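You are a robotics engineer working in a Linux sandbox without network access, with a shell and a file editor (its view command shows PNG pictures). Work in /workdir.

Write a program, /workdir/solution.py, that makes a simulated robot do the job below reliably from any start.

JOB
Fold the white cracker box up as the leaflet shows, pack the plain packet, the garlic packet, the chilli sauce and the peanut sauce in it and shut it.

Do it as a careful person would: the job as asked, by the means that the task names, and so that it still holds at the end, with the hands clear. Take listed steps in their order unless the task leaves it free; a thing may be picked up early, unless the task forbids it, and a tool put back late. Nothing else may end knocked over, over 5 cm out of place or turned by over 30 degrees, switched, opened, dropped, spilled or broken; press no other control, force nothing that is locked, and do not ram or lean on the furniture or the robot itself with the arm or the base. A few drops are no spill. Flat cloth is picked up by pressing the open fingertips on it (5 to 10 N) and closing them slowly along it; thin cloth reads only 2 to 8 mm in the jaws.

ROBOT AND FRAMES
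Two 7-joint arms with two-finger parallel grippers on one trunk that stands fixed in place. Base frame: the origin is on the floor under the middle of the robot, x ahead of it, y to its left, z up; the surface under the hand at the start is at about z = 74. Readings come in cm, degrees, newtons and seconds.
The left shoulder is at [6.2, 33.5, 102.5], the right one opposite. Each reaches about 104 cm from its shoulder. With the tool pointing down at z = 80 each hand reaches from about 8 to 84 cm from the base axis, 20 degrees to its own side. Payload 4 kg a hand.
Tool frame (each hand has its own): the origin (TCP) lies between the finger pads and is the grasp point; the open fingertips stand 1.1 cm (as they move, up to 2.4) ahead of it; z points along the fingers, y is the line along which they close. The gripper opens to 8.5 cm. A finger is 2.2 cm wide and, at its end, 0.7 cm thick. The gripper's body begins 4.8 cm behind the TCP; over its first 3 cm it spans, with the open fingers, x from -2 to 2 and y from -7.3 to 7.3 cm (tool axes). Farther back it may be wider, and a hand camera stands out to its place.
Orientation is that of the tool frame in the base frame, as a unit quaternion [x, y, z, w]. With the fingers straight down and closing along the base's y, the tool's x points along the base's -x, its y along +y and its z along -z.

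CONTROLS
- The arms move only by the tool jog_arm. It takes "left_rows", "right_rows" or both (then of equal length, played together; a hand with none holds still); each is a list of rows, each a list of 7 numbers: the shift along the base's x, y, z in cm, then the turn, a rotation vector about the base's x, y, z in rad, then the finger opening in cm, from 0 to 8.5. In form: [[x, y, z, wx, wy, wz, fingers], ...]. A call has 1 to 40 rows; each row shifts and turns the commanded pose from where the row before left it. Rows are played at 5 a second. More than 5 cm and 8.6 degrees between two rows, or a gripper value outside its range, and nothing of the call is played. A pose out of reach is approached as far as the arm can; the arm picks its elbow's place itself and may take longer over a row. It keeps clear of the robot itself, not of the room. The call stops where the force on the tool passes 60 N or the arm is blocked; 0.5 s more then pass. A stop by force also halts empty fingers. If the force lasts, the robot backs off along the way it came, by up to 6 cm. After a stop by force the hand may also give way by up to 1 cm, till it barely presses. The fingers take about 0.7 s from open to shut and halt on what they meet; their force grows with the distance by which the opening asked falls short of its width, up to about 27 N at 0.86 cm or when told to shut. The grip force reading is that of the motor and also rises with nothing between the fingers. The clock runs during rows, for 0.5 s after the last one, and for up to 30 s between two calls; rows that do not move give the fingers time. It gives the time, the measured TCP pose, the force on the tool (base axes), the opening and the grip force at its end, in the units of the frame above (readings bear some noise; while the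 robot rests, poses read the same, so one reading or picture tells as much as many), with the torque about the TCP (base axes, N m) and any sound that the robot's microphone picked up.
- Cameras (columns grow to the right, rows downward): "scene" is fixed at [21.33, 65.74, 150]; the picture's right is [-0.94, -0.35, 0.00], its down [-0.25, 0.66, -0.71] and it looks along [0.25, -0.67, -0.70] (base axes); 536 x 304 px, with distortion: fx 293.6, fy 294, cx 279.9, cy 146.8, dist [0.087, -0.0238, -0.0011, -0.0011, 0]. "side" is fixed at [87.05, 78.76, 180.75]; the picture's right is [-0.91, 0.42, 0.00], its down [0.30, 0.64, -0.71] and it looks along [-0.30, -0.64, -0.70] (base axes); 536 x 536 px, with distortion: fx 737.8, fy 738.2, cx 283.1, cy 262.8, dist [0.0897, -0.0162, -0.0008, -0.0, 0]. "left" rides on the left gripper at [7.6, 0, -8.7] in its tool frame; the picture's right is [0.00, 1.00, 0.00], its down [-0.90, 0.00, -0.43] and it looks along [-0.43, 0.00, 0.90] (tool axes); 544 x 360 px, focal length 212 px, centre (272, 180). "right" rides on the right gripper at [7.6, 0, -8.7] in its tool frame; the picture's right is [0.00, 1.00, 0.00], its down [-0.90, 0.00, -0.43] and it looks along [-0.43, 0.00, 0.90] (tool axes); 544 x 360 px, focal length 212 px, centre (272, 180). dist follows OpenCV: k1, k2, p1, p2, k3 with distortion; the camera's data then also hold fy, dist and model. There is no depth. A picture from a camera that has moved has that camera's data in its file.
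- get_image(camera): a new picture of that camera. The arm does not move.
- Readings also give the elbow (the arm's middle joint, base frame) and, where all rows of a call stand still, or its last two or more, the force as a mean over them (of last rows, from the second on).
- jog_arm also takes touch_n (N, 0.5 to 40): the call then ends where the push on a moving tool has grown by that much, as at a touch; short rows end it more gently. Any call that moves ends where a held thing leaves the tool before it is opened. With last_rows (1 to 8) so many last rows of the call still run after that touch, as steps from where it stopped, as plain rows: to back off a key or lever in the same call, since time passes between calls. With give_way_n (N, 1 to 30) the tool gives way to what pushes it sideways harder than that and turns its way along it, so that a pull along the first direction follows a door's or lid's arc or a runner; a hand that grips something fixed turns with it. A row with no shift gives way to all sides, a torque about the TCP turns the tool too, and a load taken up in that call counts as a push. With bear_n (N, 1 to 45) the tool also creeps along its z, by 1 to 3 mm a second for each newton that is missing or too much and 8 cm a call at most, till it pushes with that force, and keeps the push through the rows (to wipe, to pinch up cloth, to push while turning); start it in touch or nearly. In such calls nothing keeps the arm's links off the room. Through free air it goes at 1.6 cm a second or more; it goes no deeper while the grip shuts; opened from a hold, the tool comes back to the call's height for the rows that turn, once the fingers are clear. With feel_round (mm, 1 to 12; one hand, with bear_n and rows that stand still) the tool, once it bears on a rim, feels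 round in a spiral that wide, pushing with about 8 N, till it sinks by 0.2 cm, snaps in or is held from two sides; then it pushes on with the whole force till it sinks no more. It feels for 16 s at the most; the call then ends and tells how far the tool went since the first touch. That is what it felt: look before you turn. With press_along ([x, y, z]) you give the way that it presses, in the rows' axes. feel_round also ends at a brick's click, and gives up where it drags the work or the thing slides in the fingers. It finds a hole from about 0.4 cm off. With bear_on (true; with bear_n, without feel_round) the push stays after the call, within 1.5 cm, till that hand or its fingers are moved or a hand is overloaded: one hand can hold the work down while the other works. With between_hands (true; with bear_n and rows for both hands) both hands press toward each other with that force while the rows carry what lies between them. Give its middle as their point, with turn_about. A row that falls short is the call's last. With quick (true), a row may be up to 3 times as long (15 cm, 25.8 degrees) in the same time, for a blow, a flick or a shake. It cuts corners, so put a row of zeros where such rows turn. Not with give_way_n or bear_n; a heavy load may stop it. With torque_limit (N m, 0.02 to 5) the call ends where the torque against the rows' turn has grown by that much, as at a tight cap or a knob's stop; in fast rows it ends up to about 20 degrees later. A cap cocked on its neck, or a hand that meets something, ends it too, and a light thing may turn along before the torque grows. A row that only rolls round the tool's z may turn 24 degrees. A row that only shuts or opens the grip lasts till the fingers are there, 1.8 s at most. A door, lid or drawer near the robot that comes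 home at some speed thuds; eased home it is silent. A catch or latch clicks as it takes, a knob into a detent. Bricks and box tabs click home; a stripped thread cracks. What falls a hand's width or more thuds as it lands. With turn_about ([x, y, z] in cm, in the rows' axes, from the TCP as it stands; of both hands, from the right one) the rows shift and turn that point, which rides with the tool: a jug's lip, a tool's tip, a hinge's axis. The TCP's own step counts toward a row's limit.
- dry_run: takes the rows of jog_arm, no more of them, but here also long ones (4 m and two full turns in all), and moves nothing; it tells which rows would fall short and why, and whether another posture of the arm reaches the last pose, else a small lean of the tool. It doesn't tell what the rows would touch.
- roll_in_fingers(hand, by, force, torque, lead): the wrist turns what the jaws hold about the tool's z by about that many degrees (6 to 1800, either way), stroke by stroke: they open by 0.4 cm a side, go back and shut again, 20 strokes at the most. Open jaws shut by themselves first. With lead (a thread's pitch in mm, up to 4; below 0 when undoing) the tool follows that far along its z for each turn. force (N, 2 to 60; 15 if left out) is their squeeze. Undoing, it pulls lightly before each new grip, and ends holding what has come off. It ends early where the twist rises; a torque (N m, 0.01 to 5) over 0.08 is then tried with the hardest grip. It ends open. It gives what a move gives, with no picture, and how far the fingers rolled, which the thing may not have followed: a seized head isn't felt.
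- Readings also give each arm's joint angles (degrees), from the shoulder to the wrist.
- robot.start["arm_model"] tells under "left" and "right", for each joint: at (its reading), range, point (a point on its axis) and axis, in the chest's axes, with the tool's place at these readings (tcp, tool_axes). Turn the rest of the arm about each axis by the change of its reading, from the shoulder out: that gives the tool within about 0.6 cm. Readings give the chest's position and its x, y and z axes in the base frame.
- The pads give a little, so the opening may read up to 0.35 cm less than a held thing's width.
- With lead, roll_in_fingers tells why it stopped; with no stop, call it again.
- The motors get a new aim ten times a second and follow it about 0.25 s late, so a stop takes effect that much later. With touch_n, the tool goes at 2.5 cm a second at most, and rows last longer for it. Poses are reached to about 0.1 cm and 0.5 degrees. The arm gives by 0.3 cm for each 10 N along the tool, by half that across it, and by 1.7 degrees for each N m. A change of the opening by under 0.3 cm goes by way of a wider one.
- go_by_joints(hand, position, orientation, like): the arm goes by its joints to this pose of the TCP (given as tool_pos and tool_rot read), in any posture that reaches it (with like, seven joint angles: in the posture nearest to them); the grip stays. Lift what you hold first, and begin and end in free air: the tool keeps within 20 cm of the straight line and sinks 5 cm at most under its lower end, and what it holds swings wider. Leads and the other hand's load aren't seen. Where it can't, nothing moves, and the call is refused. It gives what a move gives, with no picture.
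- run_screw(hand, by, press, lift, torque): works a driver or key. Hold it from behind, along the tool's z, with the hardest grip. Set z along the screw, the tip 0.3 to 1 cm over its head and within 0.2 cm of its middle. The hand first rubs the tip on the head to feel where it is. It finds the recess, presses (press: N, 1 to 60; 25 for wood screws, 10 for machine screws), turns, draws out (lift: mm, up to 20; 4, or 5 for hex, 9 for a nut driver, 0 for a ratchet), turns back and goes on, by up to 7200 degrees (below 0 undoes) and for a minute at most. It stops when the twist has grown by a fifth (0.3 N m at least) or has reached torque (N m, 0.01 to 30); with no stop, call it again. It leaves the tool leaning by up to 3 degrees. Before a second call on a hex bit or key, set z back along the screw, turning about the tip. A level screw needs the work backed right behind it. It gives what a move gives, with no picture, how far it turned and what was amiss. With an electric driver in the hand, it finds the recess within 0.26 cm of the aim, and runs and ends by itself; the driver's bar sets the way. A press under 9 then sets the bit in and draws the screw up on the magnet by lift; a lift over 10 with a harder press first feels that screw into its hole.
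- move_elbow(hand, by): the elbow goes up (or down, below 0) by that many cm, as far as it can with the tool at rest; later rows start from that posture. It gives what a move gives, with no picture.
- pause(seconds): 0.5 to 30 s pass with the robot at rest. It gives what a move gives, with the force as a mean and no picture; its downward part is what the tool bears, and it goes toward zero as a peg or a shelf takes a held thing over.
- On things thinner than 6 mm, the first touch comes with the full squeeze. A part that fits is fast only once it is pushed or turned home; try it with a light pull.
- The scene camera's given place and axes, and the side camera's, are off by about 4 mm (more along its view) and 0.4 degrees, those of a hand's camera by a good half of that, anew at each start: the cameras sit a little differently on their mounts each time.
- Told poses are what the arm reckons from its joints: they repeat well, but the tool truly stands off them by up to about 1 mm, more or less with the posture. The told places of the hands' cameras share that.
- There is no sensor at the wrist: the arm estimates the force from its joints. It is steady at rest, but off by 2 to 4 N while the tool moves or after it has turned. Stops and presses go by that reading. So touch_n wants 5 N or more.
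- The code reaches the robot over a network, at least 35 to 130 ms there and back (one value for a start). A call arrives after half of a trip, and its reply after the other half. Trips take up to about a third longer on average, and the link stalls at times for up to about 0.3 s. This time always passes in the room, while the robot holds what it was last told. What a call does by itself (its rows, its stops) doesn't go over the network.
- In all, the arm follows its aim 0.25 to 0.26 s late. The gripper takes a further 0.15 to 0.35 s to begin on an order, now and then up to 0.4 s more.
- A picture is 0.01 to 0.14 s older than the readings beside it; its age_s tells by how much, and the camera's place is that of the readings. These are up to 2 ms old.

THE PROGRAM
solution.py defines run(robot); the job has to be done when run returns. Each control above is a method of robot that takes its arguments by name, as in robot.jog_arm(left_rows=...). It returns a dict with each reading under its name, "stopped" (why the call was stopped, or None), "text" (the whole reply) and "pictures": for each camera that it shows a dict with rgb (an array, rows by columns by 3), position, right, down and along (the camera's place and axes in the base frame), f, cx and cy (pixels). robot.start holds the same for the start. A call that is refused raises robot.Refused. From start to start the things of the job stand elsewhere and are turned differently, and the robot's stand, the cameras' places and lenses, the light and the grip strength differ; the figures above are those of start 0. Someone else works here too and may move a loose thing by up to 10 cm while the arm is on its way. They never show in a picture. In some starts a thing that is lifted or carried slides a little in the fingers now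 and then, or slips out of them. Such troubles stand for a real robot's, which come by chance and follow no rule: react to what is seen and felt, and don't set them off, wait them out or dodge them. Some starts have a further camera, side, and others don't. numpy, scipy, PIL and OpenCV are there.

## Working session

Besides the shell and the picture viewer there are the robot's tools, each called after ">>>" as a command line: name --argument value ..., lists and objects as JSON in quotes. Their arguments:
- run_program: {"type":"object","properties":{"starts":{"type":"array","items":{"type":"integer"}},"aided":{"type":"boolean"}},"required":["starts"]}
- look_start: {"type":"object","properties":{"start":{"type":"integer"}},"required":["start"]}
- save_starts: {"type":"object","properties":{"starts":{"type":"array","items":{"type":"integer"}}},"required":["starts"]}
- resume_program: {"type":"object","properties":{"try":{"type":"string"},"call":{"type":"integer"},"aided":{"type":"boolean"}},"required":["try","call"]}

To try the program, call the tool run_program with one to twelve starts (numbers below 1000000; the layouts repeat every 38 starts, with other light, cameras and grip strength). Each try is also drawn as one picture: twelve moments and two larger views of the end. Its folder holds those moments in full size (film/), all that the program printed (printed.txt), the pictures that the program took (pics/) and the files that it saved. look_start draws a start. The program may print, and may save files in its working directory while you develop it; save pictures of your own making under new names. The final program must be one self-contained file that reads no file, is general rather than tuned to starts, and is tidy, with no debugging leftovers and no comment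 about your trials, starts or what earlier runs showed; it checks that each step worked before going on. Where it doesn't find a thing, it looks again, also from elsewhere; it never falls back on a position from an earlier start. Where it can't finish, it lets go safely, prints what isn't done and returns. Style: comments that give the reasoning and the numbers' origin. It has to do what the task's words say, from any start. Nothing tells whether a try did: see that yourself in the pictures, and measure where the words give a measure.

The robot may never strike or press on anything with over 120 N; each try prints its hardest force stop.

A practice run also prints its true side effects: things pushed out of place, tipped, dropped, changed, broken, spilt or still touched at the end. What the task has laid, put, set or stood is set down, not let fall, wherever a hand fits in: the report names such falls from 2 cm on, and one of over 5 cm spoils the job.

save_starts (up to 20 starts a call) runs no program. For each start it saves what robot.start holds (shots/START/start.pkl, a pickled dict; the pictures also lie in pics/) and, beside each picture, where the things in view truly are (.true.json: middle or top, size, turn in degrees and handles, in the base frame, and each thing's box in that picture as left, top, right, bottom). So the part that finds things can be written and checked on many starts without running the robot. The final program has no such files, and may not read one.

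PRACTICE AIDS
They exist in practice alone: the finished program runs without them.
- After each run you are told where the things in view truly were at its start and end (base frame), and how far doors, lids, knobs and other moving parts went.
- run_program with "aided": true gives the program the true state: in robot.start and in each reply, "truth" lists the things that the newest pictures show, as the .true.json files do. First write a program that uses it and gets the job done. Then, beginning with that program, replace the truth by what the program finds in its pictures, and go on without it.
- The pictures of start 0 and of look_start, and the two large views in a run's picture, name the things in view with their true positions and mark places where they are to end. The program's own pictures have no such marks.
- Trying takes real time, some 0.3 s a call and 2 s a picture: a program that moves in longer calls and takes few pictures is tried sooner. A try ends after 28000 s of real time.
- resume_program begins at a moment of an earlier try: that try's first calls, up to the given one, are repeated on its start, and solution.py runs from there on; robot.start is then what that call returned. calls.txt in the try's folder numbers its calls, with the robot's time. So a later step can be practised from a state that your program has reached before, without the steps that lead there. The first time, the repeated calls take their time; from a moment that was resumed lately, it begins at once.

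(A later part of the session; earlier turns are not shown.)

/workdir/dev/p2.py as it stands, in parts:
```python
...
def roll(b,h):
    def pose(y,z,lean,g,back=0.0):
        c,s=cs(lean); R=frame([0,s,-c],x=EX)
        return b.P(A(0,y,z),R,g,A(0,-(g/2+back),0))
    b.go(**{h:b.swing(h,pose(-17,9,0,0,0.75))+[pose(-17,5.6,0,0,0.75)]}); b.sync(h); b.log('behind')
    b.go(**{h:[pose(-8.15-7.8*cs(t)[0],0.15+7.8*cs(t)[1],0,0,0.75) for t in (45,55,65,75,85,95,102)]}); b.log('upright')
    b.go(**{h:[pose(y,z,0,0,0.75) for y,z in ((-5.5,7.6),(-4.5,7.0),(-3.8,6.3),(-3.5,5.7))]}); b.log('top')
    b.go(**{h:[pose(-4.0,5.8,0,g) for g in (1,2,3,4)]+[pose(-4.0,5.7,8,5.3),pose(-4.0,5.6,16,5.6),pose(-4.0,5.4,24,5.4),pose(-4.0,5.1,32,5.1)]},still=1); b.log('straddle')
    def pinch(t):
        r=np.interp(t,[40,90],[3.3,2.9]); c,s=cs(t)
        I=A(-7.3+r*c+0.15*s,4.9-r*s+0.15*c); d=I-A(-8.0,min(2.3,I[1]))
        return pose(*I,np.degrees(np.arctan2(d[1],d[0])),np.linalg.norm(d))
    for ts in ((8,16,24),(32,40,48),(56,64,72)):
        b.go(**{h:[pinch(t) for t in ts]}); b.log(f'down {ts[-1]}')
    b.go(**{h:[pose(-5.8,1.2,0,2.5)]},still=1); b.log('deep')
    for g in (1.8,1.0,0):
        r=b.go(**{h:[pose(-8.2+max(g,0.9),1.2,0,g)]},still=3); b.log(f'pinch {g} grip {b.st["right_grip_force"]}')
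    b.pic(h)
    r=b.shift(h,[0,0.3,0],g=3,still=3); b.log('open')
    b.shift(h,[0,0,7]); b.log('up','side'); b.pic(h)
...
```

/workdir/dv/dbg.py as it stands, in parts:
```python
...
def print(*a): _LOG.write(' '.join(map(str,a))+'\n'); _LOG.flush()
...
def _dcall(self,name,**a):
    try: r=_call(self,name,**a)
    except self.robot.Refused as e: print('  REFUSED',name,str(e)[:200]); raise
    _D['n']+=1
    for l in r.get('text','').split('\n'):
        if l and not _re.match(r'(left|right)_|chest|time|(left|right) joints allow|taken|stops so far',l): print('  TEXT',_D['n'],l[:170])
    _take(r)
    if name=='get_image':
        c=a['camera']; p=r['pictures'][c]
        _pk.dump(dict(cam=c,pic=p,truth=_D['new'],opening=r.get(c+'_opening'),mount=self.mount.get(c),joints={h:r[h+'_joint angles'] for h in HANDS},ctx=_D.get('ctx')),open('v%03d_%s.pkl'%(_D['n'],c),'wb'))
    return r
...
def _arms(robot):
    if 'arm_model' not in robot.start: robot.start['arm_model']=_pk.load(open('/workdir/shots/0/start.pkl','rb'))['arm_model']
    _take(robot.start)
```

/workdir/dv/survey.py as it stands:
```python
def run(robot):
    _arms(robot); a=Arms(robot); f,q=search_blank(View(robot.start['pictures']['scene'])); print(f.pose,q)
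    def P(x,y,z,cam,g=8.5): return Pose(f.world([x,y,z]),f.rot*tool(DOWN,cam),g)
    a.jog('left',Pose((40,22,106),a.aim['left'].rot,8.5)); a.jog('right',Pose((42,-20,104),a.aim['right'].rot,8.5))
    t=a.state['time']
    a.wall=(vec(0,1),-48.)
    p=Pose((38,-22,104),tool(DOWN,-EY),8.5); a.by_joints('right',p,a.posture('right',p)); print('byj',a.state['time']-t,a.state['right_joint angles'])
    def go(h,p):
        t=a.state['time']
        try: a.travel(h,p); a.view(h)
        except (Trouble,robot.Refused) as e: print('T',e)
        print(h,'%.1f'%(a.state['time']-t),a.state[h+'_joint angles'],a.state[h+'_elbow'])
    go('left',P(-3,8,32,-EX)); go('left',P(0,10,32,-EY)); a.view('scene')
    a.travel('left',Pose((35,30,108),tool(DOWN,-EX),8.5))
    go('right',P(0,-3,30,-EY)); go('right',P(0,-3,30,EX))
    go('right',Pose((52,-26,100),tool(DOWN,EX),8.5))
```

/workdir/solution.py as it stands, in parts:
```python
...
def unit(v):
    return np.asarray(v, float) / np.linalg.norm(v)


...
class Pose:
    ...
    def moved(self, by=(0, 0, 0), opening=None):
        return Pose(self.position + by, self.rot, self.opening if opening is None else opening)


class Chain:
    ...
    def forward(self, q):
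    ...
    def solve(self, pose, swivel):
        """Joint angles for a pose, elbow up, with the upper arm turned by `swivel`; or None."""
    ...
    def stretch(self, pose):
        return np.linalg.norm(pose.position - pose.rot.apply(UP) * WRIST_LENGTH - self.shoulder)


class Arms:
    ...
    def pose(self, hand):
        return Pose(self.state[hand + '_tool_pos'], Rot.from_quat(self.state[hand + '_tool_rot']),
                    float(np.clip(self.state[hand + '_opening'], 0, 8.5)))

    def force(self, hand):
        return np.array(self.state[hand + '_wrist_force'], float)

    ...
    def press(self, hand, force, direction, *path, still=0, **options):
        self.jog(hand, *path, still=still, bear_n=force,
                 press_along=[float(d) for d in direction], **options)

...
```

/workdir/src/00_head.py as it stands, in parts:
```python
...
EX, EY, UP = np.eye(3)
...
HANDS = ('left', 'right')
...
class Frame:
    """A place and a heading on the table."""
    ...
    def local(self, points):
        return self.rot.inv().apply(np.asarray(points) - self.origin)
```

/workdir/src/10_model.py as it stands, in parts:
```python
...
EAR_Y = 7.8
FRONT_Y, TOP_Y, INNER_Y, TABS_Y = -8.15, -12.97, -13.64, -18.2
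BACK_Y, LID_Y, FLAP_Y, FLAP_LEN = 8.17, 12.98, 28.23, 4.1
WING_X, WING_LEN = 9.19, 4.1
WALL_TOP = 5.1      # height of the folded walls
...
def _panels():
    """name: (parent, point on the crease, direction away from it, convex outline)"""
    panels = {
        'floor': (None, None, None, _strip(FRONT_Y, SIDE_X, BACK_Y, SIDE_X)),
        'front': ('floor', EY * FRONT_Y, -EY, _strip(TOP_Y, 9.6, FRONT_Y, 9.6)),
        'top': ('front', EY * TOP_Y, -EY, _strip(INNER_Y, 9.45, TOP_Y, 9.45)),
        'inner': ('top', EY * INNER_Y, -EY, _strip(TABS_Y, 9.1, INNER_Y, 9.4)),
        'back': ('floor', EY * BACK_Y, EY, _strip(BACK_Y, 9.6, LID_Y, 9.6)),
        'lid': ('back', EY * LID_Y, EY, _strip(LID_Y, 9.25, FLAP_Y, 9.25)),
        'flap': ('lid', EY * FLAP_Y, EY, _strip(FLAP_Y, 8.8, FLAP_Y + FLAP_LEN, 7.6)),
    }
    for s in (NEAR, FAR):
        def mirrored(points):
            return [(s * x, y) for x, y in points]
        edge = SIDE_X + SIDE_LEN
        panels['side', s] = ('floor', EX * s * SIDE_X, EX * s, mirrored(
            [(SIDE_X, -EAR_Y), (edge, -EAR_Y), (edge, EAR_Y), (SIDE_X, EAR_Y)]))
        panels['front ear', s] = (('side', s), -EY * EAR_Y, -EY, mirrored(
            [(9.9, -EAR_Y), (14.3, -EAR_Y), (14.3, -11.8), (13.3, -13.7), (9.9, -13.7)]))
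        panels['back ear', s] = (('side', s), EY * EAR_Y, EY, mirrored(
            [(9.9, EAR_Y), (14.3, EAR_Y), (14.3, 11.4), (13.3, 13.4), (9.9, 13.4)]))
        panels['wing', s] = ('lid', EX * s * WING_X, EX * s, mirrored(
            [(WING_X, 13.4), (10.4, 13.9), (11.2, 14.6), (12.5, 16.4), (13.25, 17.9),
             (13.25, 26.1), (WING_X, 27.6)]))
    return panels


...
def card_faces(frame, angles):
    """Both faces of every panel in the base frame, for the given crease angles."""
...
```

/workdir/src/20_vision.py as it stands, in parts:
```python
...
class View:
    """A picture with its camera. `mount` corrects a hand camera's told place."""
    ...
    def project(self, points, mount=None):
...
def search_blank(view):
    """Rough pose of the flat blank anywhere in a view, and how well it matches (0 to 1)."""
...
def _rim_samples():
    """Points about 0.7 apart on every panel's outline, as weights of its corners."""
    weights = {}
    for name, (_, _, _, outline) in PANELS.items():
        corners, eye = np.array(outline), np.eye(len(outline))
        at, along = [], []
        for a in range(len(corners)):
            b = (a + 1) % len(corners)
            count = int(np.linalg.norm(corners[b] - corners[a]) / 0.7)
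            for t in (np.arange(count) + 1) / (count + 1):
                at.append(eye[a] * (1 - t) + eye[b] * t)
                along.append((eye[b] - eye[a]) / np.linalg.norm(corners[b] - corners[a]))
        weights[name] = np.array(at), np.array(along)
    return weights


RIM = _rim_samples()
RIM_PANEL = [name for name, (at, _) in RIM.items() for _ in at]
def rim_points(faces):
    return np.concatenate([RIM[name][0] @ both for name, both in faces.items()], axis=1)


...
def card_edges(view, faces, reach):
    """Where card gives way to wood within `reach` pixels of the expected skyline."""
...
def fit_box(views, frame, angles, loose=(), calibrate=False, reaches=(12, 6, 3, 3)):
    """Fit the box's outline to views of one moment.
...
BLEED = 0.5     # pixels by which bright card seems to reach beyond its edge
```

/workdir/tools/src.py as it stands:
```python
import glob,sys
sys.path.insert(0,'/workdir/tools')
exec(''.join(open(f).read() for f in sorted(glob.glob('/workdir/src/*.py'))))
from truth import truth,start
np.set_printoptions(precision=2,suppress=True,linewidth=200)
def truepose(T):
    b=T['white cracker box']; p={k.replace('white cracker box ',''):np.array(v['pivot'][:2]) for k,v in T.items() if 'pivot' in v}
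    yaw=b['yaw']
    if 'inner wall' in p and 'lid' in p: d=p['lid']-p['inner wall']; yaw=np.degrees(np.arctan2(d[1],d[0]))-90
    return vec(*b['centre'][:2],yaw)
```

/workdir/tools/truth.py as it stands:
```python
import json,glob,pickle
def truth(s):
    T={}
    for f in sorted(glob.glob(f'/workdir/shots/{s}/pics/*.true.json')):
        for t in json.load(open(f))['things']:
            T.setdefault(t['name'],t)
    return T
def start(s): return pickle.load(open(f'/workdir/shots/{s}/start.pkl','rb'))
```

```bash
cd /workdir
sed -i "s/joints={h:r\[h+'_joint angles'\] for h in HANDS}/joints={h:self.state[h+'_joint angles'] for h in HANDS}/; s/opening=r.get(c+'_opening')/opening=self.state.get(c+'_opening')/" dv/dbg.py
cat > dv/zz.py <<'E'
_run=run
def run(robot):
    import traceback
    try: _arms(robot); _run(robot)
    except Exception: print('CRASH',traceback.format_exc()[-900:])
E
cat > build <<'E'
#!/bin/bash
cd /workdir; if [ $# = 0 ]; then cat src/*.py > solution.py; else cat src/*.py dv/dbg.py "${@/#/dv/}" dv/zz.py > solution.py; fi; python3 -m py_compile solution.py
E
python3 - <<'E'
s=open('/workdir/dv/survey.py').read()
s=s.replace("_arms(robot); ","").replace("        t=a.state['time']\n        try:","        t=a.state['time']\n        while a.chain[h].stretch(p)>68: p=p.moved(unit((a.chain[h].shoulder-p.position)*(1,1,0)))\n        try:")
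open('/workdir/dv/survey.py','w').write(s)
E
cat > tools/mock.py <<'E'
"""kinematic mock: python3 tools/mock.py STARTS..  (runs solution.py in /tmp)"""
import sys,os,pickle,copy,numpy as np,cv2
sys.path.insert(0,'/workdir/tools')
from truth import truth,start
from scipy.spatial.transform import Rotation as Rot
class Mock:
    class Refused(Exception): pass
    def __init__(s,n,G):
        s.G=G; s.n=n; s.start=start(n); s.T=truth(n); s.t=0; s.H=('left','right')
        s.K={h:G['Chain'](s.start,h) for h in s.H}; s.q={h:np.radians(s.start[h+'_joint angles']) for h in s.H}
        s.cmd={h:s.K[h].forward(s.q[h])[:2] for h in s.H}; s.g={h:8.5 for h in s.H}; s.F={h:np.zeros(3) for h in s.H}; s.calls=0; s.watch=lambda h:None; s.render=None; s.heard=''
    def reply(s,stopped=None):
        r=dict(stopped=stopped,text=s.heard,time=round(s.t,1),pictures={}); s.calls+=1
        for h in s.H:
            p,R,P,_=s.K[h].forward(s.q[h])
            r.update({h+'_tool_pos':p,h+'_tool_rot':Rot.from_matrix(R).as_quat(),h+'_opening':s.g[h],h+'_wrist_force':s.F[h],h+'_grip_force':0,h+'_joint angles':np.degrees(s.q[h]).round(2).tolist(),h+'_elbow':P[3].round(1)})
        return r
    def track(s,h):
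        K=s.K[h]; p,Rm=s.cmd[h]; q=s.q[h].copy()
        for i in range(12):
            x,R,P,A=K.forward(q); e=np.r_[(p-x)/30,Rot.from_matrix(Rm@R.T).as_rotvec()]
            if np.abs(e).max()<3e-4: break
            J=np.vstack([np.cross(A,x-P).T/30,A.T]); dq=J.T@np.linalg.solve(J@J.T+1e-4*np.eye(6),e)
            q=np.clip(q+dq*min(1,0.15/np.abs(dq).max()),K.limit[:,0],K.limit[:,1])
        s.q[h]=q; s.watch(h)
    def jog_arm(s,left_rows=None,right_rows=None,**o):
        for h,rows in(('left',left_rows),('right',right_rows)):
            if rows is None: continue
            assert 1<=len(rows)<=40; s.t+=0.2*len(rows)+0.6
            for r in rows:
                assert np.linalg.norm(r[:3])<=5 and np.degrees(np.linalg.norm(r[3:6]))<=8.6 and 0<=r[6]<=8.5,r
                p,R=s.cmd[h]; s.cmd[h]=(p+r[:3],Rot.from_rotvec(r[3:6]).as_matrix()@R); s.g[h]=r[6]; s.track(h)
            s.F[h]=np.zeros(3)
            if 'bear_n' in o:
                d=np.array(o['press_along']); s.F[h]=-d*o['bear_n']; p,R=s.cmd[h]; s.cmd[h]=(p+d*0.6,R); s.track(h)
        return s.reply()
    def go_by_joints(s,hand,position,orientation,like):
        q0=s.q[hand]; q1=np.radians(like); s.t+=1+np.degrees(np.abs(q1-q0).max())/35
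        for t in np.linspace(0,1,15): s.q[hand]=q0+(q1-q0)*t; s.watch(hand)
        s.cmd[hand]=(np.array(position),Rot.from_quat(orientation).as_matrix()); s.track(hand); return s.reply()
    def pause(s,seconds): assert .5<=seconds<=30; s.t+=seconds; return s.reply()
    def get_image(s,camera):
        c=dict(s.start['pictures'][camera])
        if camera in s.H:
            p,R,_,_=s.K[camera].forward(s.q[camera]); c.update(position=p+R@(7.6,0,-8.7),right=R@(0,1,0),down=R@(-.9033,0,-.429),along=R@(-.429,0,.9033))
        if s.render: c['rgb']=s.render(c)
        return dict(stopped=None,text='',pictures={camera:c})
def load():
    os.makedirs('/tmp/mock%d'%os.getpid(),exist_ok=True); os.chdir('/tmp/mock%d'%os.getpid()); G={}; exec(compile(open('/workdir/solution.py').read(),'/workdir/solution.py','exec'),G); return G
if __name__=='__main__':
    for n in map(int,sys.argv[1:]):
        G=load(); m=Mock(n,G); G['run'](m); print(n,m.t,m.calls); print(open('log.txt').read())
E
./build survey.py && python3 tools/mock.py 12 33
```

```text
12 31.526266954701793 15
[ 59. -14. -27.] 0.8257409334182739
byj 4.6000000000000005 [18.72, 5.25, 0.0, 102.22, 0.0, 72.53, -108.75]
left 3.5 [22.56, 43.67, -36.0, 45.3, 24.1, 96.41, 159.61] [ 32.8  22.6 133.2]
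left 4.2 [33.3, 39.3, 0.0, 47.23, -0.0, 93.47, 83.73] [ 28.5  18.8 135.1]
right 3.1 [17.38, 32.91, 0.0, 62.28, 0.0, 84.8, -134.41] [ 28.  -26.7 137.8]
right 4.6 [17.38, 32.9, 0.0, 62.31, 0.0, 84.79, -44.4] [ 28.  -26.7 137.8]
right 3.0 [8.46, 23.48, 0.0, 85.31, 0.0, 71.2, -8.48] [ 22.7 -31.1 141.1]

33 28.92169313675729 13
[64. -1. -3.] 0.8507746458053589
byj 3.1 [18.71, 5.25, 0.0, 102.18, 0.01, 72.56, -108.74]
left 3.5 [24.86, 39.59, 0.0, 46.65, -0.01, 93.76, 158.17] [ 30.5  22.2 134.9]
left 4.5 [22.15, 39.8, 0.0, 46.28, -0.01, 93.93, 70.88] [ 31.1  23.4 134.8]
right 2.6 [26.43, 42.27, -0.01, 45.29, 0.01, 92.44, -119.46] [ 31.6 -20.9 133.6]
right 4.5 [26.43, 42.26, 0.0, 45.3, 0.01, 92.44, -29.46] [ 31.6 -20.9 133.6]
right 2.4 [8.47, 23.48, 0.02, 85.28, 0.0, 71.24, -8.47] [ 22.7 -31.1 141.1]
```

>>> run_program --starts '[0,12,21,33]' --aided true

```text
start 0: the program ran to its end; ended at 40 s after 19 calls; force stops 0; side effects: none; picture: runs/041_start0/film.png
truly, at the start (base frame, cm): white cracker box middle [42.6, 1.0, 74.1], turned 7.0 degrees; plain packet middle [37.1, -39.3, 75.7], turned -35.0 degrees; white cracker box inside top [42.6, 1.2, 74.3], turned 7.0 degrees; garlic packet middle [51.4, -29.9, 75.7], turned 180.0 degrees; chilli sauce middle [38.8, -28.4, 75.7], turned 44.0 degrees; peanut sauce middle [59.7, -17.4, 75.7], turned 169.0 degrees; white cracker box left side middle [30.6, -0.6, 74.1], turned to -0.0 degrees (shut 90.0, open 0.0); white cracker box back wall middle [41.2, 11.5, 74.1], turned to -0.0 degrees (shut 90.0, open 0.0); white cracker box left back ear middle [29.3, 9.9, 74.1], turned to 0.0 degrees (shut 90.0, open 0.0); white cracker box front wall middle [44.0, -9.5, 74.1], turned to -0.0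 degrees (shut 90.0, open 0.0); white cracker box left front ear middle [32.0, -11.2, 74.1], turned to -0.0 degrees (shut 90.0, open 0.0); white cracker box wall top middle [44.3, -12.2, 74.1], turned to -0.0 degrees (shut 90.0, open 0.0); white cracker box right side middle [54.6, 2.5, 74.1], turned to 0.0 degrees (shut 90.0, open 0.0); white cracker box lid middle [39.9, 21.4, 74.1], turned to -0.0 degrees (shut 90.0, open 0.0); white cracker box right back ear middle [53.2, 13.0, 74.1], turned to 0.0 degrees (shut 90.0, open 0.0); white cracker box left lid wing middle [28.9, 20.3, 74.1], turned to 0.0 degrees (shut 90.0, open 0.0)
truly, at the end (base frame, cm): white cracker box middle [42.6, 1.0, 74.1], turned 7.0 degrees; plain packet middle [37.1, -39.3, 75.7], turned -35.0 degrees; white cracker box inside top [42.6, 1.2, 74.3], turned 7.0 degrees; garlic packet middle [51.4, -29.9, 75.7], turned 180.0 degrees; chilli sauce middle [38.8, -28.4, 75.7], turned 44.0 degrees; peanut sauce middle [59.7, -17.4, 75.7], turned 169.0 degrees; slotted post middle [38.5, 39.2, 82.0], turned -90.0 degrees; white cracker box inner wall middle [44.7, -14.9, 74.1], turned to -0.0 degrees (shut 90.0, open 0.0); slotted post middle [38.5, 44.4, 82.0], turned -90.0 degrees; white cracker box wall top middle [44.3, -12.2, 74.1], turned to -0.0 degrees (shut 90.0, open 0.0); white cracker box right front ear middle [55.9, -8.1, 74.1], turned to -0.0 degrees (shut 90.0, open 0.0); white cracker box front wall middle [44.0, -9.5, 74.1], turned to -0.0 degrees (shut 90.0, open 0.0); slotted post middle [38.5, 49.6, 82.0], turned -90.0 degrees; white cracker box lid flap middle [38.7, 31.0, 74.1], turned to 0.0 degrees (shut 90.0, open 0.0); blue pane middle [49.7, 46.5, 81.4], turned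 -90.0 degrees; white cracker box lid middle [39.9, 21.4, 74.1], turned to -0.0 degrees (shut 90.0, open 0.0)
truly, parts that move: white cracker box left side turns from 90 (shut) to 0 (open) degrees: -0 at the start, -0 to -0 on the way, -0 at the end; white cracker box back wall turns from 90 (shut) to 0 (open) degrees: -0 at the start, -0 to -0 on the way, -0 at the end; white cracker box left back ear turns from 90 (shut) to 0 (open) degrees: 0 at the start, 0 to 0 on the way, 0 at the end; white cracker box front wall turns from 90 (shut) to 0 (open) degrees: -0 at the start, -0 to -0 on the way, -0 at the end; white cracker box left front ear turns from 90 (shut) to 0 (open) degrees: -0 at the start, -0 to -0 on the way, -0 at the end; white cracker box wall top turns from 90 (shut) to 0 (open) degrees: -0 at the start, -0 to -0 on the way, -0 at the end; white cracker box right side turns from 90 (shut) to 0 (open) degrees: 0 at the start, 0 to 0 on the way, 0 at the end; white cracker box lid turns from 90 (shut) to 0 (open) degrees: -0 at the start, -0 to -0 on the way, -0 at the end

start 12: the program ran to its end; ended at 42 s after 21 calls; force stops 0; side effects: none; picture: runs/041_start12/film.png
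truly, at the start (base frame, cm): white cracker box middle [58.5, -13.2, 74.1], turned -28.0 degrees; plain packet middle [74.4, -34.4, 75.7], turned 90.0 degrees; white cracker box inside top [58.6, -13.1, 74.3], turned -28.0 degrees; garlic packet middle [68.0, -46.0, 75.7], turned 140.0 degrees; chilli sauce middle [56.4, -43.5, 75.7], turned -22.0 degrees; peanut sauce middle [45.2, -39.9, 75.7], turned -159.0 degrees; white cracker box left side middle [47.9, -7.6, 74.1], turned to 0.0 degrees (shut 90.0, open 0.0); white cracker box left front ear middle [42.9, -17.1, 74.1], turned to -0.0 degrees (shut 90.0, open 0.0); white cracker box left back ear middle [52.8, 1.7, 74.1], turned to 0.0 degrees (shut 90.0, open 0.0); white cracker box front wall middle [53.6, -22.6, 74.1], turned to -0.0 degrees (shut 90.0, open 0.0); white cracker box inner wall middle [51.0, -27.4, 74.1], turned to 0.0 degrees (shut 90.0, open 0.0); white cracker box wall top middle [52.3, -25.0, 74.1], turned to -0.0 degrees (shut 90.0, open 0.0); white cracker box left lid wing middle [58.5, 10.4, 74.1], turned to 0.0 degrees (shut 90.0, open 0.0); white cracker box back wall middle [63.5, -3.9, 74.1], turned to -0.0 degrees (shut 90.0, open 0.0); slotted post middle [48.5, 29.2, 82.0], turned -90.0 degrees; white cracker box lid middle [68.2, 5.0, 74.1], turned to 0.0 degrees (shut 90.0, open 0.0)
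truly, at the end (base frame, cm): white cracker box middle [58.5, -13.2, 74.1], turned -28.0 degrees; plain packet middle [74.4, -34.4, 75.7], turned 90.0 degrees; white cracker box inside top [58.6, -13.1, 74.3], turned -28.0 degrees; garlic packet middle [68.0, -46.0, 75.7], turned 140.0 degrees; chilli sauce middle [56.4, -43.5, 75.7], turned -22.0 degrees; peanut sauce middle [45.2, -39.9, 75.7], turned -159.0 degrees; white cracker box wall top middle [52.3, -25.0, 74.1], turned to -0.0 degrees (shut 90.0, open 0.0); white cracker box inner wall middle [51.0, -27.4, 74.1], turned to 0.0 degrees (shut 90.0, open 0.0); white cracker box front wall middle [53.6, -22.6, 74.1], turned to -0.0 degrees (shut 90.0, open 0.0); white cracker box right front ear middle [64.2, -28.4, 74.1], turned to -0.0 degrees (shut 90.0, open 0.0); white cracker box left front ear middle [42.9, -17.1, 74.1], turned to -0.0 degrees (shut 90.0, open 0.0); slotted post middle [48.5, 29.2, 82.0], turned -90.0 degrees; slotted post middle [48.5, 34.4, 82.0], turned -90.0 degrees; slotted post middle [48.5, 39.6, 82.0], turned -90.0 degrees; white cracker box right side middle [69.2, -18.9, 74.1], turned to 0.0 degrees (shut 90.0, open 0.0); white cracker box left side middle [47.9, -7.6, 74.1], turned to 0.0 degrees (shut 90.0, open 0.0)
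truly, parts that move: white cracker box left side turns from 90 (shut) to 0 (open) degrees: 0 at the start, 0 to 0 on the way, 0 at the end; white cracker box left front ear turns from 90 (shut) to 0 (open) degrees: -0 at the start, -0 to -0 on the way, -0 at the end; white cracker box left back ear turns from 90 (shut) to 0 (open) degrees: 0 at the start, 0 to 0 on the way, 0 at the end; white cracker box front wall turns from 90 (shut) to 0 (open) degrees: -0 at the start, -0 to -0 on the way, -0 at the end; white cracker box inner wall turns from 90 (shut) to 0 (open) degrees: 0 at the start, 0 to 0 on the way, 0 at the end; white cracker box wall top turns from 90 (shut) to 0 (open) degrees: -0 at the start, -0 to -0 on the way, -0 at the end; white cracker box left lid wing turns from 90 (shut) to 0 (open) degrees: 0 at the start, 0 to 0 on the way, 0 at the end; white cracker box back wall turns from 90 (shut) to 0 (open) degrees: -0 at the start, -0 to -0 on the way, -0 at the end

start 21: the program ran to its end; ended at 43 s after 21 calls; force stops 0; side effects: none; picture: runs/041_start21/film.png
truly, at the start (base frame, cm): white cracker box middle [45.3, 3.3, 74.1], turned 27.0 degrees; plain packet middle [39.3, -21.4, 75.7], turned 100.0 degrees; white cracker box inside top [45.2, 3.5, 74.3], turned 27.0 degrees; garlic packet middle [53.8, -23.9, 75.7], turned -128.0 degrees; chilli sauce middle [55.1, -36.2, 75.7], turned -131.0 degrees; peanut sauce middle [37.9, -40.2, 75.7], turned 64.0 degrees; white cracker box left side middle [34.5, -2.2, 74.1], turned to 0.0 degrees (shut 90.0, open 0.0); white cracker box left back ear middle [29.7, 7.2, 74.1], turned to 0.0 degrees (shut 90.0, open 0.0); white cracker box back wall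 middle [40.4, 12.8, 74.1], turned to -0.0 degrees (shut 90.0, open 0.0); white cracker box left front ear middle [39.4, -11.7, 74.1], turned to -0.0 degrees (shut 90.0, open 0.0); white cracker box front wall middle [50.1, -6.1, 74.1], turned to -0.0 degrees (shut 90.0, open 0.0); white cracker box wall top middle [51.3, -8.5, 74.1], turned to -0.0 degrees (shut 90.0, open 0.0); white cracker box inner wall middle [52.5, -10.9, 74.1], turned to -0.0 degrees (shut 90.0, open 0.0); white cracker box left lid wing middle [25.9, 16.9, 74.1], turned to 0.0 degrees (shut 90.0, open 0.0); white cracker box right side middle [56.0, 8.8, 74.1], turned to 0.0 degrees (shut 90.0, open 0.0); white cracker box lid middle [35.8, 21.7, 74.1], turned to -0.0 degrees (shut 90.0, open 0.0)
truly, at the end (base frame, cm): white cracker box middle [45.3, 3.3, 74.1], turned 27.0 degrees; plain packet middle [39.3, -21.4, 75.7], turned 100.0 degrees; white cracker box inside top [45.2, 3.5, 74.3], turned 27.0 degrees; garlic packet middle [53.8, -23.9, 75.7], turned -128.0 degrees; chilli sauce middle [55.1, -36.2, 75.7], turned -131.0 degrees; peanut sauce middle [37.9, -40.2, 75.7], turned 64.0 degrees; slotted post middle [38.5, 39.2, 82.0], turned -90.0 degrees; slotted post middle [38.5, 44.4, 82.0], turned -90.0 degrees; white cracker box inner wall middle [52.5, -10.9, 74.1], turned to -0.0 degrees (shut 90.0, open 0.0); white cracker box wall top middle [51.3, -8.5, 74.1], turned to -0.0 degrees (shut 90.0, open 0.0); white cracker box left front ear middle [39.4, -11.7, 74.1], turned to -0.0 degrees (shut 90.0, open 0.0); slotted post middle [38.5, 49.6, 82.0], turned -90.0 degrees; white cracker box front wall middle [50.1, -6.1, 74.1], turned to -0.0 degrees (shut 90.0, open 0.0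); white cracker box lid flap middle [31.5, 30.3, 74.1], turned to 0.0 degrees (shut 90.0, open 0.0); blue pane middle [49.7, 46.5, 81.4], turned -90.0 degrees; white cracker box lid middle [35.8, 21.7, 74.1], turned to -0.0 degrees (shut 90.0, open 0.0)
truly, parts that move: white cracker box left side turns from 90 (shut) to 0 (open) degrees: 0 at the start, 0 to 0 on the way, 0 at the end; white cracker box left back ear turns from 90 (shut) to 0 (open) degrees: 0 at the start, 0 to 0 on the way, 0 at the end; white cracker box back wall turns from 90 (shut) to 0 (open) degrees: -0 at the start, -0 to -0 on the way, -0 at the end; white cracker box left front ear turns from 90 (shut) to 0 (open) degrees: -0 at the start, -0 to -0 on the way, -0 at the end; white cracker box front wall turns from 90 (shut) to 0 (open) degrees: -0 at the start, -0 to -0 on the way, -0 at the end; white cracker box wall top turns from 90 (shut) to 0 (open) degrees: -0 at the start, -0 to -0 on the way, -0 at the end; white cracker box inner wall turns from 90 (shut) to 0 (open) degrees: -0 at the start, -0 to -0 on the way, -0 at the end; white cracker box left lid wing turns from 90 (shut) to 0 (open) degrees: 0 at the start, 0 to 0 on the way, 0 at the end

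start 33: the program ran to its end; ended at 37 s after 19 calls; force stops 0; side effects: none; picture: runs/041_start33/film.png
truly, at the start (base frame, cm): white cracker box middle [63.6, -1.2, 74.1], turned -4.0 degrees; plain packet middle [58.3, -31.1, 75.7], turned 25.0 degrees; white cracker box inside top [63.6, -1.0, 74.3], turned -4.0 degrees; garlic packet middle [70.8, -42.7, 75.7], turned 38.0 degrees; chilli sauce middle [73.8, -32.2, 75.7], turned -125.0 degrees; peanut sauce middle [76.2, -22.9, 75.7], turned 109.0 degrees; white cracker box left back ear middle [52.3, 10.1, 74.1], turned to 0.0 degrees (shut 90.0, open 0.0); white cracker box left side middle [51.6, -0.4, 74.1], turned to 0.0 degrees (shut 90.0, open 0.0); white cracker box left lid wing middle [54.0, 20.5, 74.1], turned to 0.0 degrees (shut 90.0, open 0.0); white cracker box back wall middle [64.3, 9.4, 74.1], turned to -0.0 degrees (shut 90.0, open 0.0); white cracker box left front ear middle [50.9, -11.1, 74.1], turned to -0.0 degrees (shut 90.0, open 0.0); white cracker box inner wall middle [62.5, -17.2, 74.1], turned to 0.0 degrees (shut 90.0, open 0.0); white cracker box lid middle [65.0, 19.4, 74.1], turned to 0.0 degrees (shut 90.0, open 0.0); slotted post middle [48.5, 39.2, 82.0], turned -90.0 degrees; white cracker box wall top middle [62.7, -14.5, 74.1], turned to -0.0 degrees (shut 90.0, open 0.0); white cracker box front wall middle [62.9, -11.7, 74.1], turned to -0.0 degrees (shut 90.0, open 0.0)
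truly, at the end (base frame, cm): white cracker box middle [63.6, -1.2, 74.1], turned -4.0 degrees; plain packet middle [58.3, -31.1, 75.7], turned 25.0 degrees; white cracker box inside top [63.6, -1.0, 74.3], turned -4.0 degrees; garlic packet middle [70.8, -42.7, 75.7], turned 38.0 degrees; chilli sauce middle [73.8, -32.2, 75.7], turned -125.0 degrees; peanut sauce middle [76.2, -22.9, 75.7], turned 109.0 degrees; white cracker box inner wall middle [62.5, -17.2, 74.1], turned to 0.0 degrees (shut 90.0, open 0.0); white cracker box left front ear middle [50.9, -11.1, 74.1], turned to -0.0 degrees (shut 90.0, open 0.0); white cracker box wall top middle [62.7, -14.5, 74.1], turned to -0.0 degrees (shut 90.0, open 0.0); slotted post middle [48.5, 39.2, 82.0], turned -90.0 degrees; white cracker box front wall middle [62.9, -11.7, 74.1], turned to -0.0 degrees (shut 90.0, open 0.0); slotted post middle [48.5, 44.4, 82.0], turned -90.0 degrees; slotted post middle [48.5, 49.6, 82.0], turned -90.0 degrees; white cracker box left side middle [51.6, -0.4, 74.1], turned to 0.0 degrees (shut 90.0, open 0.0); white cracker box right front ear middle [74.9, -12.7, 74.1], turned to -0.0 degrees (shut 90.0, open 0.0); post holder middle [48.5, 47.0, 75.1], turned -90.0 degrees
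truly, parts that move: white cracker box left back ear turns from 90 (shut) to 0 (open) degrees: 0 at the start, 0 to 0 on the way, 0 at the end; white cracker box left side turns from 90 (shut) to 0 (open) degrees: 0 at the start, 0 to 0 on the way, 0 at the end; white cracker box left lid wing turns from 90 (shut) to 0 (open) degrees: 0 at the start, 0 to 0 on the way, 0 at the end; white cracker box back wall turns from 90 (shut) to 0 (open) degrees: -0 at the start, -0 to -0 on the way, -0 at the end; white cracker box left front ear turns from 90 (shut) to 0 (open) degrees: -0 at the start, -0 to -0 on the way, -0 at the end; white cracker box inner wall turns from 90 (shut) to 0 (open) degrees: 0 at the start, 0 to 0 on the way, 0 at the end; white cracker box lid turns from 90 (shut) to 0 (open) degrees: 0 at the start, 0 to 0 on the way, 0 at the end; white cracker box wall top turns from 90 (shut) to 0 (open) degrees: -0 at the start, -0 to -0 on the way, -0 at the end
```

```bash
cd /workdir; for d in $(ls -d runs/* | tail -4); do echo $d; stat -c %y $d/log.txt $d/v00*pkl | cut -c12-19 | sort | tr '\n' ' '; echo; cat $d/log.txt; done
```

```text
runs/041_start0
03:57:50 03:57:54 03:58:07 
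[42.  2.  9.] 0.7661968469619751
byj 6.4 [14.1, 5.5, -5.2, 102.0, 0.6, 72.6, -109.6]
left 3.4 [34.8, 12.3, -2.0, 90.0, 0.4, 77.8, 134.1] [13.58, 28.41, 143.6]
left 6.2 [31.7, 13.5, 0.6, 88.5, -0.1, 78.2, 49.6] [14.61, 28.31, 143.4]
right 2.4 [36.9, 25.1, -6.8, 75.5, 3.0, 79.6, -124.5] [20.6, -22.69, 140.62]
right 6.6 [40.5, 25.0, -1.0, 75.4, 0.5, 79.8, -32.5] [19.91, -21.91, 140.6]
right 2.8 [12.5, 23.3, 6.0, 85.6, -2.5, 71.1, -6.0] [22.42, -29.91, 141.09]
runs/041_start12
03:57:52 03:57:56 03:58:08 
[ 59. -14. -27.] 0.8257409334182739
byj 6.300000000000001 [15.5, 5.4, -3.5, 102.1, 0.3, 72.6, -109.4]
left 4.9 [22.4, 43.4, -36.1, 45.8, 24.0, 95.9, 159.7] [32.67, 22.7, 133.31]
left 5.8 [32.3, 39.3, -2.7, 47.4, 2.0, 93.3, 82.4] [28.81, 19.19, 135.11]
right 3.6 [19.0, 32.9, 3.0, 62.3, -1.6, 84.8, -133.3] [27.81, -26.11, 137.8]
right 6.4 [17.3, 32.7, -0.6, 62.6, 0.7, 84.4, -44.7] [27.81, -26.79, 137.91]
right 3.7 [8.2, 23.8, -0.6, 84.9, 0.5, 71.6, -8.9] [22.91, -31.09, 141.0]
runs/041_start21
03:57:52 03:57:57 03:58:11 
[45.  3. 27.] 0.7484142780303955
byj 6.4 [13.6, 5.5, -5.8, 101.9, 0.7, 72.8, -109.6]
left 4.1 [33.9, 13.7, -2.9, 88.2, 0.5, 78.1, 116.1] [14.6, 27.9, 143.41]
left 6.2 [33.6, 13.0, 3.2, 89.0, -1.0, 77.9, 32.8] [14.22, 28.2, 143.49]
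right 3.8 [39.5, 30.2, 0.2, 66.9, -0.1, 83.0, -102.2] [22.69, -19.9, 138.8]
right 6.4 [39.0, 30.2, -1.0, 66.9, 0.7, 82.9, -12.7] [22.81, -20.1, 138.81]
right 3.3 [8.9, 23.6, 0.3, 85.2, 0.2, 71.4, -8.3] [22.69, -30.9, 141.0]
runs/041_start33
03:57:49 03:57:53 03:58:05 
[64. -1. -3.] 0.8507746458053589
byj 4.6 [20.5, 5.3, 1.9, 102.2, -0.2, 72.7, -108.6]
left 3.9 [23.9, 39.2, -2.2, 47.4, 1.4, 93.0, 157.5] [30.48, 22.7, 135.1]
left 6.3 [22.9, 39.7, 1.7, 46.4, -1.0, 93.9, 71.1] [31.0, 23.02, 134.88]
right 2.6 [26.8, 42.6, 0.8, 44.8, -0.5, 92.9, -119.1] [31.6, -20.59, 133.49]
right 6.4 [25.7, 42.1, -1.8, 45.7, 1.0, 91.9, -30.0] [31.6, -21.19, 133.69]
right 2.6 [7.3, 23.4, -1.7, 85.6, 0.5, 70.9, -9.1] [22.6, -31.4, 141.1]
```

```bash
cd /workdir
cat >> tools/src.py <<'E'
import pickle
def dumps(d,pat='*'): return [dict(pickle.load(open(f,'rb')),f=f) for f in sorted(glob.glob(f'/workdir/runs/{d}/v{pat}.pkl'))]
def mkview(r,mounts=None):
    c=r['cam']; return View(r['pic'],c,r['opening'],mounts[c] if mounts else r['mount']) if c in HANDS else View(r['pic'])
def tile(ims,n=3,name='a'):
    H=max(i.shape[0] for i in ims); W=max(i.shape[1] for i in ims); ims=[cv2.copyMakeBorder(np.ascontiguousarray(i),0,H-i.shape[0],0,W-i.shape[1],0) for i in ims]
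    while len(ims)%n: ims.append(ims[0]*0)
    cv2.imwrite(f'/workdir/view/{name}.png',np.vstack([np.hstack(ims[i:i+n]) for i in range(0,len(ims),n)])[:,:,::-1])
def overlay(v,frame,angles,reach=3):
    im=v.told['rgb'].copy(); im[np.isnan(v.colour[...,0])]//=2
    i,f,px,n,found,seen=card_edges(v,card_faces(frame,angles),reach)
    for p,a,b in zip(px,found,seen):
        if b: cv2.circle(im,tuple(map(int,p)),1,(0,255,0) if a else (255,0,0),-1)
    return im
E
cat > tools/t2.py <<'E'
from src import *
ims=[]
for s in (0,12,21,33):
    R=dumps(f'041_start{s}'); m={h:np.zeros(6) for h in HANDS}; V=[mkview(r,m) for r in R]; tp=truepose(truth(s))
    f,_=search_blank(V[0]); hv=[v for v in V if v.hand][:4]
    g,_,ta=fit_box(hv,f,{},calibrate=True); print(s,g.pose-tp,sum(ta.values()),m)
    for v in hv: print('   ',fit_box([v],g,{})[0].pose-g.pose)
    if s==12: ims+=[overlay(v,g,{}) for v in V]
tile(ims)
E
cd tools; python3 t2.py
```

```text
0 [-0.01 -0.23  0.38] [648 764] {'left': array([-0.12, -0.07,  0.13,  0.02, -0.38,  0.13]), 'right': array([ 0.04,  0.  ,  0.3 ,  0.09, -0.07,  0.22])}
    [-0.   -0.   -0.01]
    [-0.    0.02  0.  ]
    [ 0.01  0.01 -0.  ]
    [-0.   -0.01  0.  ]
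12 [-0.22 -0.06 -0.43] [654 731] {'left': array([ 0.17,  0.34, -0.36, -0.02,  0.04, -0.44]), 'right': array([ 0.07, -0.24, -0.42,  0.  ,  0.44, -0.51])}
    [-0.01  0.01 -0.03]
    [ 0.04  0.07 -0.02]
    [ 0.01 -0.01 -0.01]
    [-0.01 -0.02  0.02]
21 [-0.2  -0.02 -0.22] [636 763] {'left': array([ 0.1 , -0.04,  0.59, -0.36,  0.22, -0.12]), 'right': array([ 0.01, -0.18, -0.05, -0.  ,  0.02,  0.  ])}
    [-0.03  0.02 -0.02]
    [-0.03  0.09  0.  ]
    [ 0.02 -0.02 -0.  ]
    [ 0.   -0.03 -0.  ]
33 [-0.11 -0.23 -0.56] [602 682] {'left': array([-0.01,  0.  ,  0.68, -0.01, -0.07, -0.49]), 'right': array([ 0.15,  0.02, -0.04,  0.16,  0.01, -0.46])}
    [0.01 0.   0.01]
    [-0.   -0.   -0.01]
    [-0.   -0.01 -0.05]
    [0.   0.01 0.03]
```

View /workdir/view/a.png

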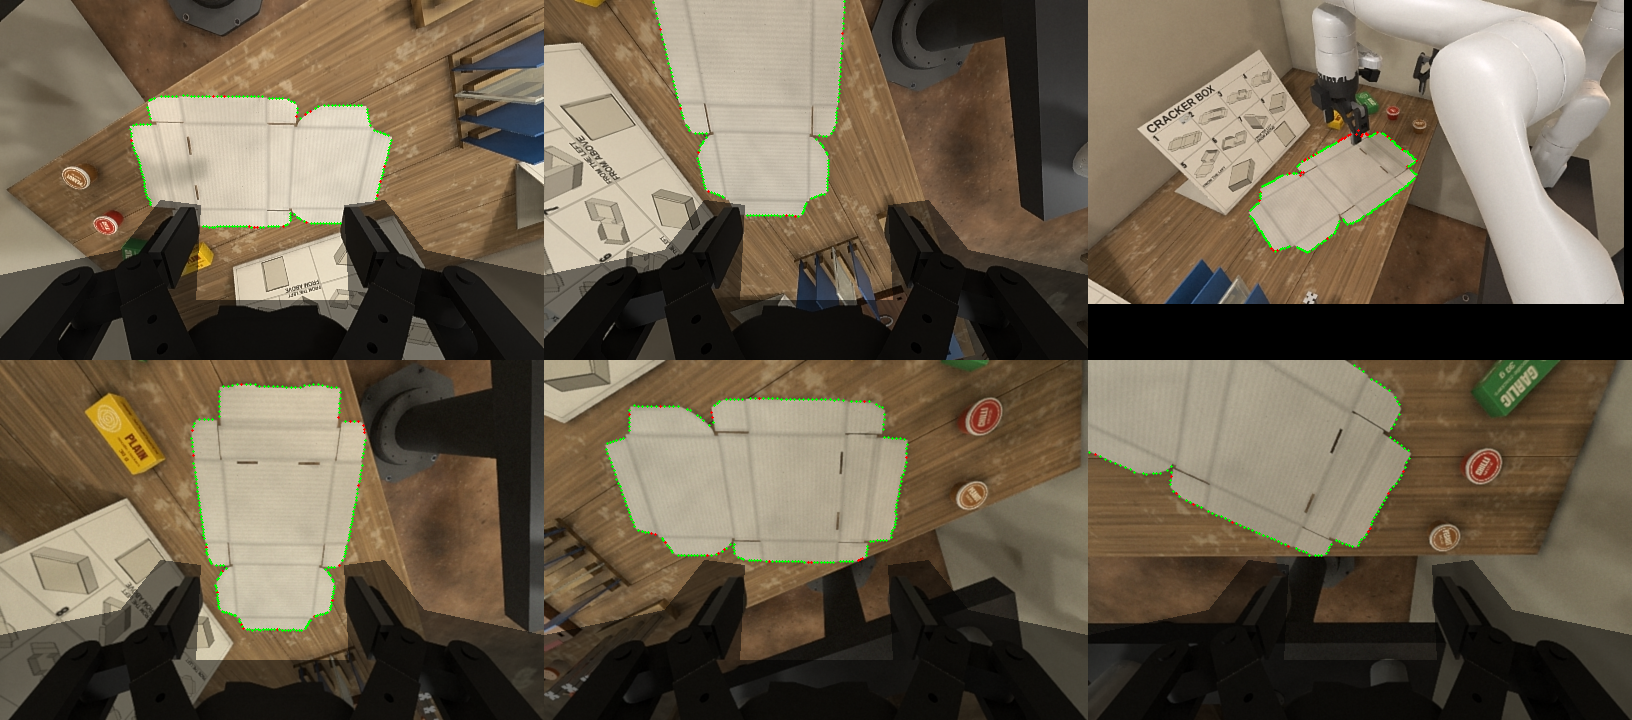

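```bash
cd /workdir && cat > tools/t3.py <<'E'
from src import *
import src,collections
def study(off):
    E=[];M=[];res=collections.defaultdict(list)
    for s in range(40):
        st=start(s); tp=truepose(truth(s)); pic=dict(st['pictures']['left']); pic['cx']+=off; pic['cy']+=off
        L=View(pic,'left',8.5); g,_,ta=fit_box([L],Frame(*tp),{},calibrate=True); E.append(g.pose-tp); M.append(L.mount)
        # residuals against the TRUE pose and told mount
        L0=View(pic,'left',8.5); faces=card_faces(Frame(*tp),{}); i,f,px,n,found,seen=card_edges(L0,faces,6)
        P=rim_points(faces)[f,i]; d=((px-L0.project(P))*n).sum(1)-BLEED
        al=np.concatenate([RIM[k][1]@b[0] for k,b in faces.items()])[i]; out=np.cross(al,UP); k=np.abs(((L0.project(P+out*.1)-L0.project(P))*n).sum(1))*10
        loc=Frame(*tp).local(P); a=Frame(*tp).rot.inv().apply(al)
        for j in np.where(found)[0]:
            nm=RIM_PANEL[i[j]]; nm=nm if isinstance(nm,str) else nm[0]
            res[nm,int(round(np.degrees(np.arctan2(abs(a[j,1]),abs(a[j,0]))))),'tab' if nm=='inner' and 3.9<abs(loc[j,0])<6.7 else ''].append(d[j]/k[j])
    print(off,'pose',np.mean(E,0),np.std(E,0),'mount',np.mean(M,0),np.std(M,0)); return res
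study(0); r=study(0.5)
for k,v in sorted(r.items()): print(k,len(v),'%.2f'%np.median(v),end='; ')
E
cd tools; python3 t3.py
```

```text
0 pose [ 0.2   0.07 -0.02] [0.21 0.18 0.21] mount [-0.   -0.02  0.25  0.14 -0.14 -0.02] [0.   0.02 0.28 0.22 0.14 0.02]
0.5 pose [ 0.15 -0.01 -0.02] [0.22 0.18 0.2 ] mount [ 0.   -0.02  0.23  0.21 -0.15 -0.02] [0.   0.02 0.28 0.24 0.14 0.02]
('back ear', 0, '') 236 -0.11; ('back ear', 63, '') 203 -0.08; ('back ear', 90, '') 341 -0.01; ('flap', 0, '') 594 -0.12; ('flap', 74, '') 334 -0.05; ('front ear', 0, '') 220 0.21; ('front ear', 62, '') 165 0.05; ('front ear', 90, '') 293 -0.03; ('inner', 0, '') 478 0.22; ('inner', 0, 'tab') 220 0.48; ('inner', 86, '') 316 0.03; ('lid', 90, '') 15 0.18; ('side', 90, '') 1511 -0.01; ('wing', 20, '') 313 -0.06; ('wing', 41, '') 70 -0.07; ('wing', 54, '') 201 -0.03; ('wing', 63, '') 128 -0.07; ('wing', 90, '') 586 -0.04; 
```

```bash
cd /workdir && python3 - <<'E'
s=open('src/10_model.py').read()
s=s.replace("-13.64, -18.2","-13.64, -18.35").replace("28.23, 4.1\n","28.23, 4.05\n").replace("9.19, 4.1","9.19, 4.05")
s=s.replace("(14.3, -11.8), (13.3, -13.7), (9.9, -13.7)","(14.3, -11.9), (13.3, -13.85), (9.9, -13.85)").replace("(14.3, 11.4), (13.3, 13.4), (9.9, 13.4)","(14.3, 11.35), (13.3, 13.35), (9.9, 13.35)")
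s=s.replace("(13.25, 17.9),\n             (13.25, 26.1)","(13.24, 17.9),\n             (13.24, 26.1)")
s=s.replace("        panels['wing', s]","        panels['tab', s] = ('inner', None, None, mirrored(\n            [(3.7, TABS_Y), (6.9, TABS_Y), (6.7, TABS_Y - 0.28), (3.9, TABS_Y - 0.28)]))\n        panels['wing', s]")
open('src/10_model.py','w').write(s)
s=open('src/20_vision.py').read()
s=s.replace("weights[name] = np.array(at), np.array(along)","weights[name] = np.array(at), np.array(along)")
open('src/20_vision.py','w').write(s)
E
cd tools; python3 t3.py; python3 t2.py | grep -v '^    '
```

```text
0 pose [ 0.1   0.08 -0.03] [0.21 0.18 0.2 ] mount [-0.   -0.01  0.07  0.05 -0.04 -0.01] [0.   0.03 0.27 0.14 0.09 0.02]
0.5 pose [ 0.04 -0.01 -0.04] [0.21 0.18 0.2 ] mount [ 0.   -0.01  0.04  0.1  -0.05 -0.01] [0.   0.03 0.27 0.16 0.09 0.02]
('back ear', 0, '') 243 -0.05; ('back ear', 63, '') 205 -0.04; ('back ear', 90, '') 344 -0.01; ('flap', 0, '') 594 -0.09; ('flap', 73, '') 338 -0.03; ('front ear', 0, '') 206 0.06; ('front ear', 63, '') 168 0.01; ('front ear', 90, '') 297 -0.03; ('inner', 0, '') 478 0.06; ('inner', 86, '') 311 0.03; ('lid', 90, '') 15 0.18; ('side', 90, '') 1511 -0.01; ('tab', 0, '') 209 0.07; ('wing', 20, '') 311 -0.06; ('wing', 41, '') 70 -0.07; ('wing', 54, '') 201 -0.03; ('wing', 64, '') 124 -0.07; ('wing', 90, '') 587 -0.02; 0 [ 0.   -0.12  0.52] [654 764] {'left': array([-0.06, -0.02, -0.01,  0.03, -0.36,  0.28]), 'right': array([-0.07,  0.03,  0.13,  0.09, -0.23,  0.29])}
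12 [-0.14  0.02 -0.38] [684 734] {'left': array([ 0.21,  0.34, -0.5 ,  0.04,  0.04, -0.35]), 'right': array([ 0.  , -0.24, -0.57,  0.02,  0.37, -0.49])}
21 [-0.24  0.08 -0.18] [651 765] {'left': array([ 0.14, -0.03,  0.41, -0.3 ,  0.26, -0.05]), 'right': array([-0.05, -0.15, -0.21,  0.02, -0.04,  0.02])}
33 [-0.08 -0.13 -0.57] [622 683] {'left': array([-0.02,  0.04,  0.56,  0.02, -0.08, -0.49]), 'right': array([ 0.1 ,  0.05, -0.2 ,  0.16, -0.06, -0.52])}
```

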